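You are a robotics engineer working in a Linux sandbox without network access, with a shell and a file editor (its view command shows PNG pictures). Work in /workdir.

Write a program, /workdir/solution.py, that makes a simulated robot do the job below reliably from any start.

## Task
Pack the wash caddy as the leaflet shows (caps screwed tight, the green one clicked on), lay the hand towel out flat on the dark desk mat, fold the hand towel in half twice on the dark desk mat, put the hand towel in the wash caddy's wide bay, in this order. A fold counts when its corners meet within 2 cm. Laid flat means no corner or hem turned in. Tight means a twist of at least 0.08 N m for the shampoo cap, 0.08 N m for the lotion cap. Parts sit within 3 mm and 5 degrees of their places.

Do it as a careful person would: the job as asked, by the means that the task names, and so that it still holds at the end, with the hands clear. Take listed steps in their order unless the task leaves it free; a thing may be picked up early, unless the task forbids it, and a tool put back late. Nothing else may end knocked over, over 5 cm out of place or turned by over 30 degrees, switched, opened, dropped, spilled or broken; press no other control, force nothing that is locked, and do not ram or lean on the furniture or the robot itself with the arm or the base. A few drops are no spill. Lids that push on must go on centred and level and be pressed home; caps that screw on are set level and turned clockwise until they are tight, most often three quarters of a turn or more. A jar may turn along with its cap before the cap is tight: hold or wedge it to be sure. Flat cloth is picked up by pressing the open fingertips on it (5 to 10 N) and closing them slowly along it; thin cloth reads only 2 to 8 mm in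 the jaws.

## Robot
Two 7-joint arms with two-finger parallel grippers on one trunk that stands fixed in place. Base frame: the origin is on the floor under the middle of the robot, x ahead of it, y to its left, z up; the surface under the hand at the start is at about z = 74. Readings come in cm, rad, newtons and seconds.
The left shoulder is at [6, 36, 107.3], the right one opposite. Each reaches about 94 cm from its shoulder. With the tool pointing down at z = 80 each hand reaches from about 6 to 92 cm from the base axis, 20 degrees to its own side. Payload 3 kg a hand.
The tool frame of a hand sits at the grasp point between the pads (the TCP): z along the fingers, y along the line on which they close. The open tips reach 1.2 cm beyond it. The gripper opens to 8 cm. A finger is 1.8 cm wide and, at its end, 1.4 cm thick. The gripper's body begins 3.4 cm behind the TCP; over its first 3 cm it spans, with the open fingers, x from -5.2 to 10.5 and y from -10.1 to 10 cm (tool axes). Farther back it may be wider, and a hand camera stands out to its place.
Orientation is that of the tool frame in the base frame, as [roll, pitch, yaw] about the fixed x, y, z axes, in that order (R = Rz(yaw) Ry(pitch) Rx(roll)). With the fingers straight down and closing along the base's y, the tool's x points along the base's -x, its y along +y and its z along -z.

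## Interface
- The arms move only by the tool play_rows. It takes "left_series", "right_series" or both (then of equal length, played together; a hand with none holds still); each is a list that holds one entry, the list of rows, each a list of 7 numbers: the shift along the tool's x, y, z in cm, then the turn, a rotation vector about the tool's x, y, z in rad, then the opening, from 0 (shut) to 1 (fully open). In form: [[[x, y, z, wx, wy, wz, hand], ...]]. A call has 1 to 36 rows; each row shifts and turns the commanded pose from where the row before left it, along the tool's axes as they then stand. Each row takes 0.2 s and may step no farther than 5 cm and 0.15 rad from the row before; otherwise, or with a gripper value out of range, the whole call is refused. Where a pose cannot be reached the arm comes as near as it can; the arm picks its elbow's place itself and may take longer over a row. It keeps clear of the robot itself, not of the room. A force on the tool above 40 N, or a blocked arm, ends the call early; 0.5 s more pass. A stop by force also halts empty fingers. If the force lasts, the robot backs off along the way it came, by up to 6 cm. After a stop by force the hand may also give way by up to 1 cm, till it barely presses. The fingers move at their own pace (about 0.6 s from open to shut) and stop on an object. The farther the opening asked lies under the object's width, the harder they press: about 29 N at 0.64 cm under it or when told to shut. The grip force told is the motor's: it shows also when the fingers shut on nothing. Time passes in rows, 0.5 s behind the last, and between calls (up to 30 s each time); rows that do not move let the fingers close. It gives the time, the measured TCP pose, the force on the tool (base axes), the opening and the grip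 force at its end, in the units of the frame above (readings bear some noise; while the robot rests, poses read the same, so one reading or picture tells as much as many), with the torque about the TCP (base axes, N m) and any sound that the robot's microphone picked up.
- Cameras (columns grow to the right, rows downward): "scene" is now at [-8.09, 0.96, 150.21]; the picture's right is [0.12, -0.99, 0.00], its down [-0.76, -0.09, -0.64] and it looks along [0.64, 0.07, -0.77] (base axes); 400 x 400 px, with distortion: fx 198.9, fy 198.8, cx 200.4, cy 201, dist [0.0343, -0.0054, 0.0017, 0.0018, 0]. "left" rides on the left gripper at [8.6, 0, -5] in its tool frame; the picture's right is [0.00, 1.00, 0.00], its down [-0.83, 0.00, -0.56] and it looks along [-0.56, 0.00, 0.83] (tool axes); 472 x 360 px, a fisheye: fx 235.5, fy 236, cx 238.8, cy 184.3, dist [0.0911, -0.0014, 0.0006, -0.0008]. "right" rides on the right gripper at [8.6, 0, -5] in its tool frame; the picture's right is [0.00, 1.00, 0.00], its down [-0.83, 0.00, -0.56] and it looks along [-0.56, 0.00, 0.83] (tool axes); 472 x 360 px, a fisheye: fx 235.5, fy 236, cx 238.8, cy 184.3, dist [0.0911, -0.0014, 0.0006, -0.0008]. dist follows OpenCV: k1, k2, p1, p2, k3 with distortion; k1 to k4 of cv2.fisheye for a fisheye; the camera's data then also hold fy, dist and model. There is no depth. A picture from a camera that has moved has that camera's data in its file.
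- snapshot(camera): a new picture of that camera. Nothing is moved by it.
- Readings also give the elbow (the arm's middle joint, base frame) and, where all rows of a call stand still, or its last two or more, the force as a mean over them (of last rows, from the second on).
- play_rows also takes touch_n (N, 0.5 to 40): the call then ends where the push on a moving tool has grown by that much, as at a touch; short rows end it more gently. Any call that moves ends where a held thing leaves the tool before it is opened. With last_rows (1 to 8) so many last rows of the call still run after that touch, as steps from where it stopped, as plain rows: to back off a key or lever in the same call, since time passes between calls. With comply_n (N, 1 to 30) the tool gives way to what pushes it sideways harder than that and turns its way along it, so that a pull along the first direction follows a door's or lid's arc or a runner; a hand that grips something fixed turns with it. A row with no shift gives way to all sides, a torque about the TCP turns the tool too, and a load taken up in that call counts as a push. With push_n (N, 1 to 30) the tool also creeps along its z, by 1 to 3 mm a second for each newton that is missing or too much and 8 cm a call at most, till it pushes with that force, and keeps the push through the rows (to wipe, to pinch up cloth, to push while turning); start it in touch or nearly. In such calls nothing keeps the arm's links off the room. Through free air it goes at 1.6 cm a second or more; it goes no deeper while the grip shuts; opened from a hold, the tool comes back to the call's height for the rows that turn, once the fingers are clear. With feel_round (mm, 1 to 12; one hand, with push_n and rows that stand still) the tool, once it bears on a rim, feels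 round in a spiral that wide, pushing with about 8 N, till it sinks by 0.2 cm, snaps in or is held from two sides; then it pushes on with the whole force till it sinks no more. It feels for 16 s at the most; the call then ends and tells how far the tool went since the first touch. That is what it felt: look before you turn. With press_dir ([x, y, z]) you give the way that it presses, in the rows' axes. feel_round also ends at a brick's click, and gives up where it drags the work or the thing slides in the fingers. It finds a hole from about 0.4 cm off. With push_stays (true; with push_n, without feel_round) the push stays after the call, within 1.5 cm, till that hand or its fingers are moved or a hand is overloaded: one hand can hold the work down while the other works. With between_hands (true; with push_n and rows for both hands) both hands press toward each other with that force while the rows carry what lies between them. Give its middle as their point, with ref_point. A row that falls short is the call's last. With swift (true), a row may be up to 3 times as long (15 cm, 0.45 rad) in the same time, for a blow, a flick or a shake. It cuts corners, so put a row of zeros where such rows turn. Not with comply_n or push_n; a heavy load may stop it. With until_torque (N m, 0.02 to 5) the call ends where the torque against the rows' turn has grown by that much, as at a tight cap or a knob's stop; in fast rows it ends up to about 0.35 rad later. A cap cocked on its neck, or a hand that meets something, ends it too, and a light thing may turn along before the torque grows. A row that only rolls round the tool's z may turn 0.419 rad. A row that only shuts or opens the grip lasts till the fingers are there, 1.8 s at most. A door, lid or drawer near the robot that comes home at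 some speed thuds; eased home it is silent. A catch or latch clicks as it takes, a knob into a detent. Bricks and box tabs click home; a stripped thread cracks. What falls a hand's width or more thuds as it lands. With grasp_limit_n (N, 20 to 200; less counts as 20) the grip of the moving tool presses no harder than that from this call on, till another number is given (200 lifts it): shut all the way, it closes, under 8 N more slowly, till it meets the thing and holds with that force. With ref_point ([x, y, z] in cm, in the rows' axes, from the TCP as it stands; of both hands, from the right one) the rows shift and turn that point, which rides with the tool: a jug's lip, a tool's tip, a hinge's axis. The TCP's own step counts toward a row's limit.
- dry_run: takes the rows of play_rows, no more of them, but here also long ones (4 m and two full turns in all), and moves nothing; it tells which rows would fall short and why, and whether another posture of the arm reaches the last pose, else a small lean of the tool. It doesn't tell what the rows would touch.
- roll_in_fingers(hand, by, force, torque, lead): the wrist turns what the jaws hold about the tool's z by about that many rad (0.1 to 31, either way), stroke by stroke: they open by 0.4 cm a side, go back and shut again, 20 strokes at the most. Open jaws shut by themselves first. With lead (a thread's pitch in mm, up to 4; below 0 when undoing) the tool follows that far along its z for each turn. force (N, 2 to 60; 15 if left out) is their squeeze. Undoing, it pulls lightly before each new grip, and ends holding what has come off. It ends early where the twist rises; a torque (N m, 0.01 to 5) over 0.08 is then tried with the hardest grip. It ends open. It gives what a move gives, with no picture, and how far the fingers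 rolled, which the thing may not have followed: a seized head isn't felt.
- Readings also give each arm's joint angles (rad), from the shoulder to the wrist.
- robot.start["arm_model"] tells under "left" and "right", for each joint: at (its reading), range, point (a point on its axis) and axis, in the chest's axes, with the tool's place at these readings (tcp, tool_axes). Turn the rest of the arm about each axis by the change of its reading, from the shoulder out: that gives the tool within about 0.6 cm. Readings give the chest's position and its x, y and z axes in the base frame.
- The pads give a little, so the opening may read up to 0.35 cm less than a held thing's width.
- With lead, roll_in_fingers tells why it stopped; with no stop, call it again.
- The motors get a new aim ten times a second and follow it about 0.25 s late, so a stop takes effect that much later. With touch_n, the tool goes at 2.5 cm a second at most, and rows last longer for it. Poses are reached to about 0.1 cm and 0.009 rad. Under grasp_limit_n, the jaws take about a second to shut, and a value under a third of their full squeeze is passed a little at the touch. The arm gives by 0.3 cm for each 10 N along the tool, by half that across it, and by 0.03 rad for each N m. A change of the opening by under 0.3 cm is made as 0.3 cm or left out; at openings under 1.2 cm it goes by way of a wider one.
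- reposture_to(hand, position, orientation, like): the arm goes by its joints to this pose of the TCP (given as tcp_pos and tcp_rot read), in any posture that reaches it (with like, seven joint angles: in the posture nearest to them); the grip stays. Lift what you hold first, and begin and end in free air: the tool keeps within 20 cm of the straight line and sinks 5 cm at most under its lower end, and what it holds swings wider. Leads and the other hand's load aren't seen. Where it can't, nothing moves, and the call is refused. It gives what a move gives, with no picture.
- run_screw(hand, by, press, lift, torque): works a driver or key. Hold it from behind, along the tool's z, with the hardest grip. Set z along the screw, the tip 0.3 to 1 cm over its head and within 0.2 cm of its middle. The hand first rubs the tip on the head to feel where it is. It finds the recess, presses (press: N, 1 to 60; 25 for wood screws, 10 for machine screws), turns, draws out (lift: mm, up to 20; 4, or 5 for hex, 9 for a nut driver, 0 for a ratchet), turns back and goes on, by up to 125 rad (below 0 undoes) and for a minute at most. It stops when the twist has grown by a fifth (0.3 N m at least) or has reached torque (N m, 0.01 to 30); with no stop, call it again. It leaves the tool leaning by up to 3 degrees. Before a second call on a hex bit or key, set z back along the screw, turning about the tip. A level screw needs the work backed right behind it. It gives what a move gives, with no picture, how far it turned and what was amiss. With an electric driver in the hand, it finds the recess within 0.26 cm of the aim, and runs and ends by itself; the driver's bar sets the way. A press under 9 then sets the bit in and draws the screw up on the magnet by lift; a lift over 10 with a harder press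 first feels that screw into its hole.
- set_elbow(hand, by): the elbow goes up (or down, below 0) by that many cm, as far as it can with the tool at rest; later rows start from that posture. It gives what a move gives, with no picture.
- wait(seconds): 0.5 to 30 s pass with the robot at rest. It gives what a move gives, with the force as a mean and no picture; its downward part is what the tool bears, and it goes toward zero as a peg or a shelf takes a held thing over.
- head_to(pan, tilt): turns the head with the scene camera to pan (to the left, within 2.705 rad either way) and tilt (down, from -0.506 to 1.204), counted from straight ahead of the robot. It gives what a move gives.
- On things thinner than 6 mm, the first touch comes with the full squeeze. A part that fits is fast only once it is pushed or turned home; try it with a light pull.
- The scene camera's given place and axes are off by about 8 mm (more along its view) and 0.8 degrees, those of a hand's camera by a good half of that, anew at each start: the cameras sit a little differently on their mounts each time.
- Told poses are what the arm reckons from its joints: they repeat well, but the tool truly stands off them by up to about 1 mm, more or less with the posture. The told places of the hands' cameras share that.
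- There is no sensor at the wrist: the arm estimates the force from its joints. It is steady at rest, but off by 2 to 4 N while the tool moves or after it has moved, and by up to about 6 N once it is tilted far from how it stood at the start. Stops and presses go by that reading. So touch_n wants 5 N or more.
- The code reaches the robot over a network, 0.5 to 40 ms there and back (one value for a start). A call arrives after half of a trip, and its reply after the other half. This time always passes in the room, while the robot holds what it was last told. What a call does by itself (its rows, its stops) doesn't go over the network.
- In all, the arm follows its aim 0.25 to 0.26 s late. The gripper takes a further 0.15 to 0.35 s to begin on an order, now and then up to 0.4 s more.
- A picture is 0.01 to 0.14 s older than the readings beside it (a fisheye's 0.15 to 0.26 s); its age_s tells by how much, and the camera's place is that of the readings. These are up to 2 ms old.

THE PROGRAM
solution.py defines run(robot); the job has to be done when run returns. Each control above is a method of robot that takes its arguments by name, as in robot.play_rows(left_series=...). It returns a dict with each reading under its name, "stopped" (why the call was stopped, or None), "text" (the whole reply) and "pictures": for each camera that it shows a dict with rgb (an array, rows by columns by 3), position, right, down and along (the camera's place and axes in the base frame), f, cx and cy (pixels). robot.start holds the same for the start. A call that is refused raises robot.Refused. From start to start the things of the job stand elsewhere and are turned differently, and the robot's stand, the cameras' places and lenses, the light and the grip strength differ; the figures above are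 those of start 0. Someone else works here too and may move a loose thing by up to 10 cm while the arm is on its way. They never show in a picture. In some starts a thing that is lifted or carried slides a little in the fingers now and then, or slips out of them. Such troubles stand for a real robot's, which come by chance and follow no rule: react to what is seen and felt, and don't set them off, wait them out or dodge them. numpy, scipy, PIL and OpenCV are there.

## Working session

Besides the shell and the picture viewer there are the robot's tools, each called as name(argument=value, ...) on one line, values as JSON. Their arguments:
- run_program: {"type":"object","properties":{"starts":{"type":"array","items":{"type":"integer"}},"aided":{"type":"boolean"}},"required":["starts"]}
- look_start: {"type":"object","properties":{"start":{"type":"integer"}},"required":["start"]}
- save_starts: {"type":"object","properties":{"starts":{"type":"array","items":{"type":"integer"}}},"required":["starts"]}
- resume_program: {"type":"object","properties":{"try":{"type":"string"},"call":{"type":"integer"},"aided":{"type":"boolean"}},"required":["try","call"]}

Start 0 reads:
t: 0.0
left_tcp_pos: [53.43, 29.0, 107.85]
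left_tcp_rot: [3.142, 0.0, -3.142]
left_ft_force: [0.0, 0.0, 0.0]
left_moment: [0.0, 0.0, 0.0]
left_finger_gap: 8.01
left_grip_force: 0.1
left_joint angles: [0.047, -0.208, 0.096, 2.283, 0.023, 1.066, 0.129]
left_elbow: [7.51, 35.1, 139.91]
right_tcp_pos: [61.04, -16.17, 106.16]
right_tcp_rot: [3.141, 0.0, -3.141]
right_ft_force: [0.0, 0.0, 0.0]
right_moment: [0.0, 0.0, 0.0]
right_finger_gap: 8.01
right_grip_force: 0.0
right_joint angles: [0.262, 0.12, 0.086, 1.941, -0.012, 1.08, 0.353]
right_elbow: [17.39, -32.18, 137.69]
chest position: [-0.0, 0.02, 107.32]
chest axes: [[1.0, 0.0, 0.0], [0.0, 1.0, 0.0], [0.0, 0.0, 1.0]]
head pan, tilt: [0.115, 0.874]
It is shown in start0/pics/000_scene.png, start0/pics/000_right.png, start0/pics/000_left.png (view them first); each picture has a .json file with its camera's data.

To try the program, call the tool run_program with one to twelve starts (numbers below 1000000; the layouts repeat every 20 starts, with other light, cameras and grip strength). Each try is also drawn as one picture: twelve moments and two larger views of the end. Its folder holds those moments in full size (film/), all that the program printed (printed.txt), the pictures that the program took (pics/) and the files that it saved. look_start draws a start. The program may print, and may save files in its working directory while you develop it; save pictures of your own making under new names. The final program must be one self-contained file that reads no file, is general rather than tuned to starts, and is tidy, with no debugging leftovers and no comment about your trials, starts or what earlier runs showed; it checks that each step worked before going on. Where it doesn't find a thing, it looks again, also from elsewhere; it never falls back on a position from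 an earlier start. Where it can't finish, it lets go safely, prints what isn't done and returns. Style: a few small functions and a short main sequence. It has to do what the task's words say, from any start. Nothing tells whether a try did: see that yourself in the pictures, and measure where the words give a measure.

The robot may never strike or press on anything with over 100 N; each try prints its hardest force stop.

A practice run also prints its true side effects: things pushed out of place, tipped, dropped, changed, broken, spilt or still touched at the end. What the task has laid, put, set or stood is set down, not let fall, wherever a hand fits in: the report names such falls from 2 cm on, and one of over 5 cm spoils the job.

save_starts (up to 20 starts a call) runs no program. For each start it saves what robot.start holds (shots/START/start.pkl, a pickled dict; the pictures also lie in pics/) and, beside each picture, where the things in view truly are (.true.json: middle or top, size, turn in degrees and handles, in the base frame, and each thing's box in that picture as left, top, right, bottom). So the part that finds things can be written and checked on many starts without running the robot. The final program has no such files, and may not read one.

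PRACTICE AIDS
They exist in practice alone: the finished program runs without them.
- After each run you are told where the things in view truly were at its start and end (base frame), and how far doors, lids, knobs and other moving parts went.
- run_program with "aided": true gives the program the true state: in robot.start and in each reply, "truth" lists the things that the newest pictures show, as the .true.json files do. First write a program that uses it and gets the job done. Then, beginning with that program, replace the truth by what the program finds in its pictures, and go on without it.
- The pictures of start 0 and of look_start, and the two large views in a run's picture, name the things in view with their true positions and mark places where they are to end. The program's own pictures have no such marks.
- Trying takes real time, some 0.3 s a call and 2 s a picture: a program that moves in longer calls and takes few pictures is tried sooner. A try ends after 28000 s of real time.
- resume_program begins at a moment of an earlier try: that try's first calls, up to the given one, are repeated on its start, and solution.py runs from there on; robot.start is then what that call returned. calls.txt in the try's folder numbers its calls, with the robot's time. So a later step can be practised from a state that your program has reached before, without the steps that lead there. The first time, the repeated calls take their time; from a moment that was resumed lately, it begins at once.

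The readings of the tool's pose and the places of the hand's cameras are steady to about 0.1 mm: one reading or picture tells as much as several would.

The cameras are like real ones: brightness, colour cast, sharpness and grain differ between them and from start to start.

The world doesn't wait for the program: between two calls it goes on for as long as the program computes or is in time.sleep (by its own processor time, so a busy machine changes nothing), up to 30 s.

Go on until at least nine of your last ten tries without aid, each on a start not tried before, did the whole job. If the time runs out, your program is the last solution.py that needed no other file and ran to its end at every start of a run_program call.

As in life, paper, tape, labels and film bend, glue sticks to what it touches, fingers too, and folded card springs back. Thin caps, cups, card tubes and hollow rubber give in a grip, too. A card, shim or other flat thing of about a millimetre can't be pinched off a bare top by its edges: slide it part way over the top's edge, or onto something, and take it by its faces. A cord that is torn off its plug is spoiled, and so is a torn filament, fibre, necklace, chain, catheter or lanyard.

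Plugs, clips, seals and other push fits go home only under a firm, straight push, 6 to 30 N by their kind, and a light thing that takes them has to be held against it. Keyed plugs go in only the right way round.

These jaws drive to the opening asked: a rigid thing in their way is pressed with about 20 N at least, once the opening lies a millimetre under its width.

```bash
cd /workdir; ls -laR . | head -50; cat start0/pics/*.json; nproc; free -g; python3 -c "import cv2, scipy, numpy; print(cv2.__version__, scipy.__version__, numpy.__version__)"; pip list 2>/dev/null
```

```text
.:
total 16
drwxr-xr-x  4 agent agent 4096 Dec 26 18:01 .
drwxr-xr-x 22 root  root  4096 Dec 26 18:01 ..
drwxr-xr-x  2 agent agent 4096 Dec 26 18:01 pics
drwxr-xr-x  3 agent agent 4096 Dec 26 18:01 start0

./pics:
total 8
drwxr-xr-x 2 agent agent 4096 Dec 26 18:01 .
drwxr-xr-x 4 agent agent 4096 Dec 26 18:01 ..

./start0:
total 12
drwxr-xr-x 3 agent agent 4096 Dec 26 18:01 .
drwxr-xr-x 4 agent agent 4096 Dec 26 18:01 ..
drwxr-xr-x 2 agent agent 4096 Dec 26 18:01 pics

./start0/pics:
total 748
drwxr-xr-x 2 agent agent   4096 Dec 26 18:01 .
drwxr-xr-x 3 agent agent   4096 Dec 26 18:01 ..
-rw-r--r-- 1 agent agent    272 Jan  1  1970 000_left.json
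-rw-r--r-- 1 agent agent 275692 Jan  1  1970 000_left.png
-rw-r--r-- 1 agent agent    272 Jan  1  1970 000_right.json
-rw-r--r-- 1 agent agent 257002 Jan  1  1970 000_right.png
-rw-r--r-- 1 agent agent    271 Jan  1  1970 000_scene.json
-rw-r--r-- 1 agent agent 208610 Jan  1  1970 000_scene.png
{"position": [44.73, 29.05, 112.96], "right": [-0.0001, 1.0, -0.0007], "down": [0.8269, 0.0005, 0.5624], "along": [0.5624, -0.0005, -0.8269], "f": 235.5, "cx": 238.8, "cy": 184.3, "fy": 236.0, "dist": [0.0911, -0.0014, 0.0006, -0.0008], "model": "fisheye", "age_s": 0.182}{"position": [52.43, -16.31, 111.12], "right": [-0.0005, 1.0, -0.001], "down": [0.8271, 0.0011, 0.5621], "along": [0.5621, -0.0005, -0.8271], "f": 235.5, "cx": 238.8, "cy": 184.3, "fy": 236.0, "dist": [0.0911, -0.0014, 0.0006, -0.0008], "model": "fisheye", "age_s": 0.177}{"position": [-8.09, 0.96, 150.21], "right": [0.1153, -0.9933, 0.0], "down": [-0.7616, -0.0884, -0.642], "along": [0.6377, 0.074, -0.7667], "f": 198.9, "cx": 200.4, "cy": 201.0, "fy": 198.8, "dist": [0.0343, -0.0054, 0.0017, 0.0018, 0], "model": "radial", "age_s": 0.064}2
               total        used        free      shared  buff/cache   available
Mem:               3           0           3           0           0           3
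Swap:              0           0           0
4.12.0 1.16.1 2.3.5
```

View /workdir/start0/pics/000_scene.png

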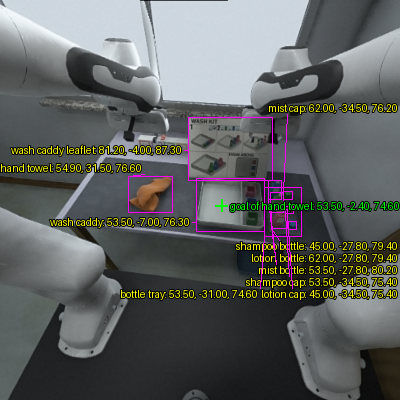

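View /workdir/start0/pics/000_right.png

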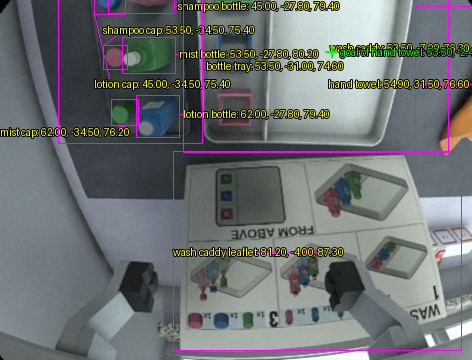

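View /workdir/start0/pics/000_left.png

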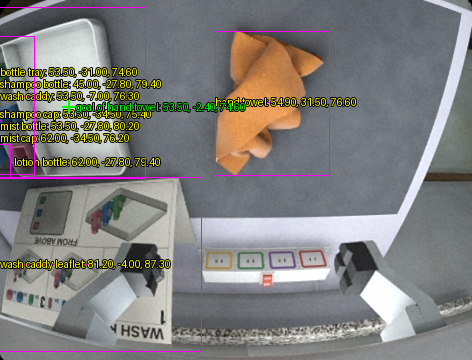

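save_starts(starts=[0,1,2,3,4,5,6,7,8,9,10,11,12,13,14,15,16,17,18,19])

```text
shots/0: start.pkl, pics/000_scene.true.json, pics/000_right.true.json, pics/000_left.true.json
shots/1: start.pkl, pics/000_scene.true.json, pics/000_right.true.json, pics/000_left.true.json
shots/2: start.pkl, pics/000_scene.true.json, pics/000_right.true.json, pics/000_left.true.json
shots/3: start.pkl, pics/000_scene.true.json, pics/000_right.true.json, pics/000_left.true.json
shots/4: start.pkl, pics/000_scene.true.json, pics/000_right.true.json, pics/000_left.true.json
shots/5: start.pkl, pics/000_scene.true.json, pics/000_right.true.json, pics/000_left.true.json
shots/6: start.pkl, pics/000_scene.true.json, pics/000_right.true.json, pics/000_left.true.json
shots/7: start.pkl, pics/000_scene.true.json, pics/000_right.true.json, pics/000_left.true.json
shots/8: start.pkl, pics/000_scene.true.json, pics/000_right.true.json, pics/000_left.true.json
shots/9: start.pkl, pics/000_scene.true.json, pics/000_right.true.json, pics/000_left.true.json
shots/10: start.pkl, pics/000_scene.true.json, pics/000_right.true.json, pics/000_left.true.json
shots/11: start.pkl, pics/000_scene.true.json, pics/000_right.true.json, pics/000_left.true.json
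shots/12: start.pkl, pics/000_scene.true.json, pics/000_right.true.json, pics/000_left.true.json
shots/13: start.pkl, pics/000_scene.true.json, pics/000_right.true.json, pics/000_left.true.json
shots/14: start.pkl, pics/000_scene.true.json, pics/000_right.true.json, pics/000_left.true.json
shots/15: start.pkl, pics/000_scene.true.json, pics/000_right.true.json, pics/000_left.true.json
shots/16: start.pkl, pics/000_scene.true.json, pics/000_right.true.json, pics/000_left.true.json
shots/17: start.pkl, pics/000_scene.true.json, pics/000_right.true.json, pics/000_left.true.json
shots/18: start.pkl, pics/000_scene.true.json, pics/000_right.true.json, pics/000_left.true.json
shots/19: start.pkl, pics/000_scene.true.json, pics/000_right.true.json, pics/000_left.true.json
```

```bash
cd /workdir; ls shots/0 shots/0/pics; cat shots/0/pics/000_scene.true.json; echo; python3 -c "
import pickle
d=pickle.load(open('shots/0/start.pkl','rb'))
for k,v in d.items():
    if k=='pictures':
        for c,p in v.items(): print(c,{a:(b.shape if hasattr(b,'shape') else b) for a,b in p.items()})
    else: print(k,':',v)
"
```

```text
shots/0:
pics
start.pkl

shots/0/pics:
000_left.json
000_left.png
000_left.true.json
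000_right.json
000_right.png
000_right.true.json
000_scene.json
000_scene.png
000_scene.true.json
{"time_s": 0.0, "things": [{"name": "shampoo bottle", "centre": [45.0, -27.8, 79.4], "size": [3.6, 3.6, 10.0], "yaw": -90.0, "tilt": 0, "foot_top_z": [74.4, 84.4], "box": [271, 209, 287, 228]}, {"name": "lotion bottle", "centre": [62.0, -27.8, 79.4], "size": [3.6, 3.6, 10.0], "yaw": -90.0, "tilt": 0, "foot_top_z": [74.4, 84.4], "box": [268, 180, 281, 199]}, {"name": "mist bottle", "centre": [53.5, -27.8, 80.2], "size": [3.6, 3.6, 11.6], "yaw": -90.0, "tilt": 0, "foot_top_z": [74.4, 86.0], "box": [270, 192, 283, 212]}, {"name": "shampoo cap", "centre": [53.5, -34.5, 75.4], "size": [2.9, 2.9, 2.0], "yaw": -90.0, "tilt": 0, "foot_top_z": [74.4, 76.4], "box": [285, 206, 293, 213]}, {"name": "lotion cap", "centre": [45.0, -34.5, 75.4], "size": [2.9, 2.9, 2.0], "yaw": -90.0, "tilt": 0, "foot_top_z": [74.4, 76.4], "box": [288, 221, 296, 229]}, {"name": "mist cap", "centre": [62.0, -34.5, 76.2], "size": [2.9, 2.9, 3.6], "yaw": -90.0, "tilt": 0, "foot_top_z": [74.4, 78.0], "box": [283, 191, 292, 199]}, {"name": "hand towel", "centre": [54.9, 31.5, 76.6], "corners": [[47.3, 41.1, 74.3], [44.3, 28.4, 75.8], [66.1, 24.2, 75.3], [69.5, 27.6, 74.6]], "top_z": 80.7, "own_corners": [[47.3, 41.1, 74.3], [59.6, 38.6, 74.3], [69.5, 27.6, 74.6], [53.3, 38.6, 76.8]], "lies_open": 0.23, "box": [128, 176, 172, 212]}, {"name": "dark desk mat", "top": [58.5, 9.0, 74.0], "size": [118.0, 45.6], "yaw": -90.0}, {"name": "wash caddy's wide bay", "top": [53.5, -2.4, 74.6], "size": [19.0, 26.2], "yaw": -90.0}, {"name": "wash caddy", "centre": [53.5, -7.0, 76.3], "size": [29.0, 27.0, 4.6], "yaw": -90.0, "tilt": 0, "foot_top_z": [74.0, 78.6], "box": [196, 178, 264, 231]}, {"name": "wash caddy leaflet", "centre":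 [81.2, -4.0, 87.3], "size": [42.0, 19.3, 26.5], "yaw": -86.0, "tilt": 0, "foot_top_z": [74.0, 100.5], "box": [188, 117, 272, 180]}, {"name": "bottle tray", "centre": [53.5, -31.0, 74.6], "size": [13.5, 27.0, 1.2], "yaw": -90.0, "tilt": 0, "foot_top_z": [74.0, 75.2], "box": [264, 187, 301, 236]}]}
stopped : None
text : t: 0.0
left_tcp_pos: [53.43, 29.0, 107.85]
left_tcp_rot: [3.142, 0.0, -3.142]
left_ft_force: [0.0, 0.0, 0.0]
left_moment: [0.0, 0.0, 0.0]
left_finger_gap: 8.01
left_grip_force: 0.1
left_joint angles: [0.047, -0.208, 0.096, 2.283, 0.023, 1.066, 0.129]
left_elbow: [7.51, 35.1, 139.91]
right_tcp_pos: [61.04, -16.17, 106.16]
right_tcp_rot: [3.141, 0.0, -3.141]
right_ft_force: [0.0, 0.0, 0.0]
right_moment: [0.0, 0.0, 0.0]
right_finger_gap: 8.01
right_grip_force: 0.0
right_joint angles: [0.262, 0.12, 0.086, 1.941, -0.012, 1.08, 0.353]
right_elbow: [17.39, -32.18, 137.69]
chest position: [-0.0, 0.02, 107.32]
chest axes: [[1.0, 0.0, 0.0], [0.0, 1.0, 0.0], [0.0, 0.0, 1.0]]
head pan, tilt: [0.115, 0.874]
t : 0.0
left_tcp_pos : [53.43, 29.0, 107.85]
left_tcp_rot : [3.142, 0.0, -3.142]
left_ft_force : [0.0, 0.0, 0.0]
left_moment : [0.0, 0.0, 0.0]
left_finger_gap : 8.01
left_grip_force : 0.1
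left_joint angles : [0.047, -0.208, 0.096, 2.283, 0.023, 1.066, 0.129]
left_elbow : [7.51, 35.1, 139.91]
right_tcp_pos : [61.04, -16.17, 106.16]
right_tcp_rot : [3.141, 0.0, -3.141]
right_ft_force : [0.0, 0.0, 0.0]
right_moment : [0.0, 0.0, 0.0]
right_finger_gap : 8.01
right_grip_force : 0.0
right_joint angles : [0.262, 0.12, 0.086, 1.941, -0.012, 1.08, 0.353]
right_elbow : [17.39, -32.18, 137.69]
chest position : [-0.0, 0.02, 107.32]
chest axes : [[1.0, 0.0, 0.0], [0.0, 1.0, 0.0], [0.0, 0.0, 1.0]]
head pan, tilt : [0.115, 0.874]
scene {'position': (3,), 'right': (3,), 'down': (3,), 'along': (3,), 'f': 198.9, 'cx': 200.4, 'cy': 201.0, 'fy': 198.8, 'dist': (5,), 'model': 'radial', 'age_s': 0.064, 'rgb': (400, 400, 3)}
right {'position': (3,), 'right': (3,), 'down': (3,), 'along': (3,), 'f': 235.5, 'cx': 238.8, 'cy': 184.3, 'fy': 236.0, 'dist': (4,), 'model': 'fisheye', 'age_s': 0.177, 'rgb': (360, 472, 3)}
left {'position': (3,), 'right': (3,), 'down': (3,), 'along': (3,), 'f': 235.5, 'cx': 238.8, 'cy': 184.3, 'fy': 236.0, 'dist': (4,), 'model': 'fisheye', 'age_s': 0.182, 'rgb': (360, 472, 3)}
arm_model : {'left': {'at': [0.04677, -0.20822, 0.09529, 2.28341, 0.02251, 1.06605, 0.12933], 'range': [[-2.86234, 2.86234], [-1.72788, 1.72788], [-2.86234, 2.86234], [0.10472, 3.03687], [-2.86234, 2.86234], [-0.57596, 3.12414], [-3.64774, 2.07694]], 'point': [[6.0, 36.0, 0.0], [6.0, 36.0, 0.0], [-0.53, 36.31, 30.92], [7.46, 35.15, 32.62], [44.72, 30.12, 21.25], [44.72, 30.12, 21.25], [53.44, 28.99, 10.54]], 'axis': [[0.0, 0.0, -1.0], [0.0468, 0.9989, 0.0], [0.2065, -0.0097, -0.9784], [0.1395, 0.99, 0.0197], [-0.8678, 0.1127, 0.484], [0.1288, 0.9917, 0.0], [0.0004, 0.0, 1.0]], 'slides': [False, False, False, False, False, False, False], 'tcp': [53.44, 28.99, 0.54], 'tool_axes': [[-1.0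, -0.0001, 0.0004], [-0.0001, 1.0, 0.0], [-0.0004, 0.0, -1.0]]}, 'right': {'at': [0.2625, 0.1206, 0.08639, 1.94133, -0.01169, 1.08106, 0.35343], 'range': [[-2.86234, 2.86234], [-1.72788, 1.72788], [-2.86234, 2.86234], [0.10472, 3.03687], [-2.86234, 2.86234], [-0.57596, 3.12414], [-3.64774, 2.07694]], 'point': [[6.0, -36.0, 0.0], [6.0, -36.0, 0.0], [9.67, -35.01, 31.37], [17.36, -32.21, 30.38], [52.82, -19.22, 19.57], [52.82, -19.22, 19.57], [61.06, -16.18, 8.86]], 'axis': [[0.0, 0.0, 1.0], [-0.2595, 0.9657, 0.0], [0.1161, 0.0312, 0.9927], [-0.3412, 0.9399, 0.0104], [0.8274, 0.3055, -0.4712], [-0.3464, 0.9381, 0.0001], [-0.0008, -0.0002, -1.0]], 'slides': [False, False, False, False, False, False, False], 'tcp': [61.06, -16.18, -1.14], 'tool_axes': [[-1.0, -0.0003, 0.0008], [-0.0003, 1.0, -0.0002], [-0.0008, -0.0002, -1.0]]}}
```

```bash
cd /workdir; mkdir -p v; cat > mont.py <<'E'
import sys, cv2, numpy as np
def mont(files, cols, out, scale=1.0, labels=None):
    ims=[cv2.imread(f) if isinstance(f,str) else f for f in files]
    ims=[cv2.resize(i,None,fx=scale,fy=scale,interpolation=cv2.INTER_CUBIC if scale>1 else cv2.INTER_AREA) for i in ims]
    h=max(i.shape[0] for i in ims); w=max(i.shape[1] for i in ims)
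    rows=(len(ims)+cols-1)//cols
    M=np.zeros((rows*h,cols*w,3),np.uint8)
    for k,i in enumerate(ims):
        r,c=divmod(k,cols); M[r*h:r*h+i.shape[0],c*w:c*w+i.shape[1]]=i
        if labels: cv2.putText(M,str(labels[k]),(c*w+4,r*h+16),0,0.5,(0,255,255),1)
    cv2.imwrite(out,M)
if __name__=='__main__':
    out=sys.argv[1]; cols=int(sys.argv[2]); sc=float(sys.argv[3]); fs=sys.argv[4:]
    mont(fs,cols,out,sc,[f.split('/')[-1][:-4] for f in fs])
E
python3 -c "
from mont import *
mont([f'shots/{i}/pics/000_scene.png' for i in range(20)],5,'v/scenes.png',1,list(range(20)))
mont([f'shots/{i}/pics/000_right.png' for i in range(20)],4,'v/rights.png',1,list(range(20)))
mont([f'shots/{i}/pics/000_left.png' for i in range(20)],4,'v/lefts.png',1,list(range(20)))
"
```

```text
(no output)
```

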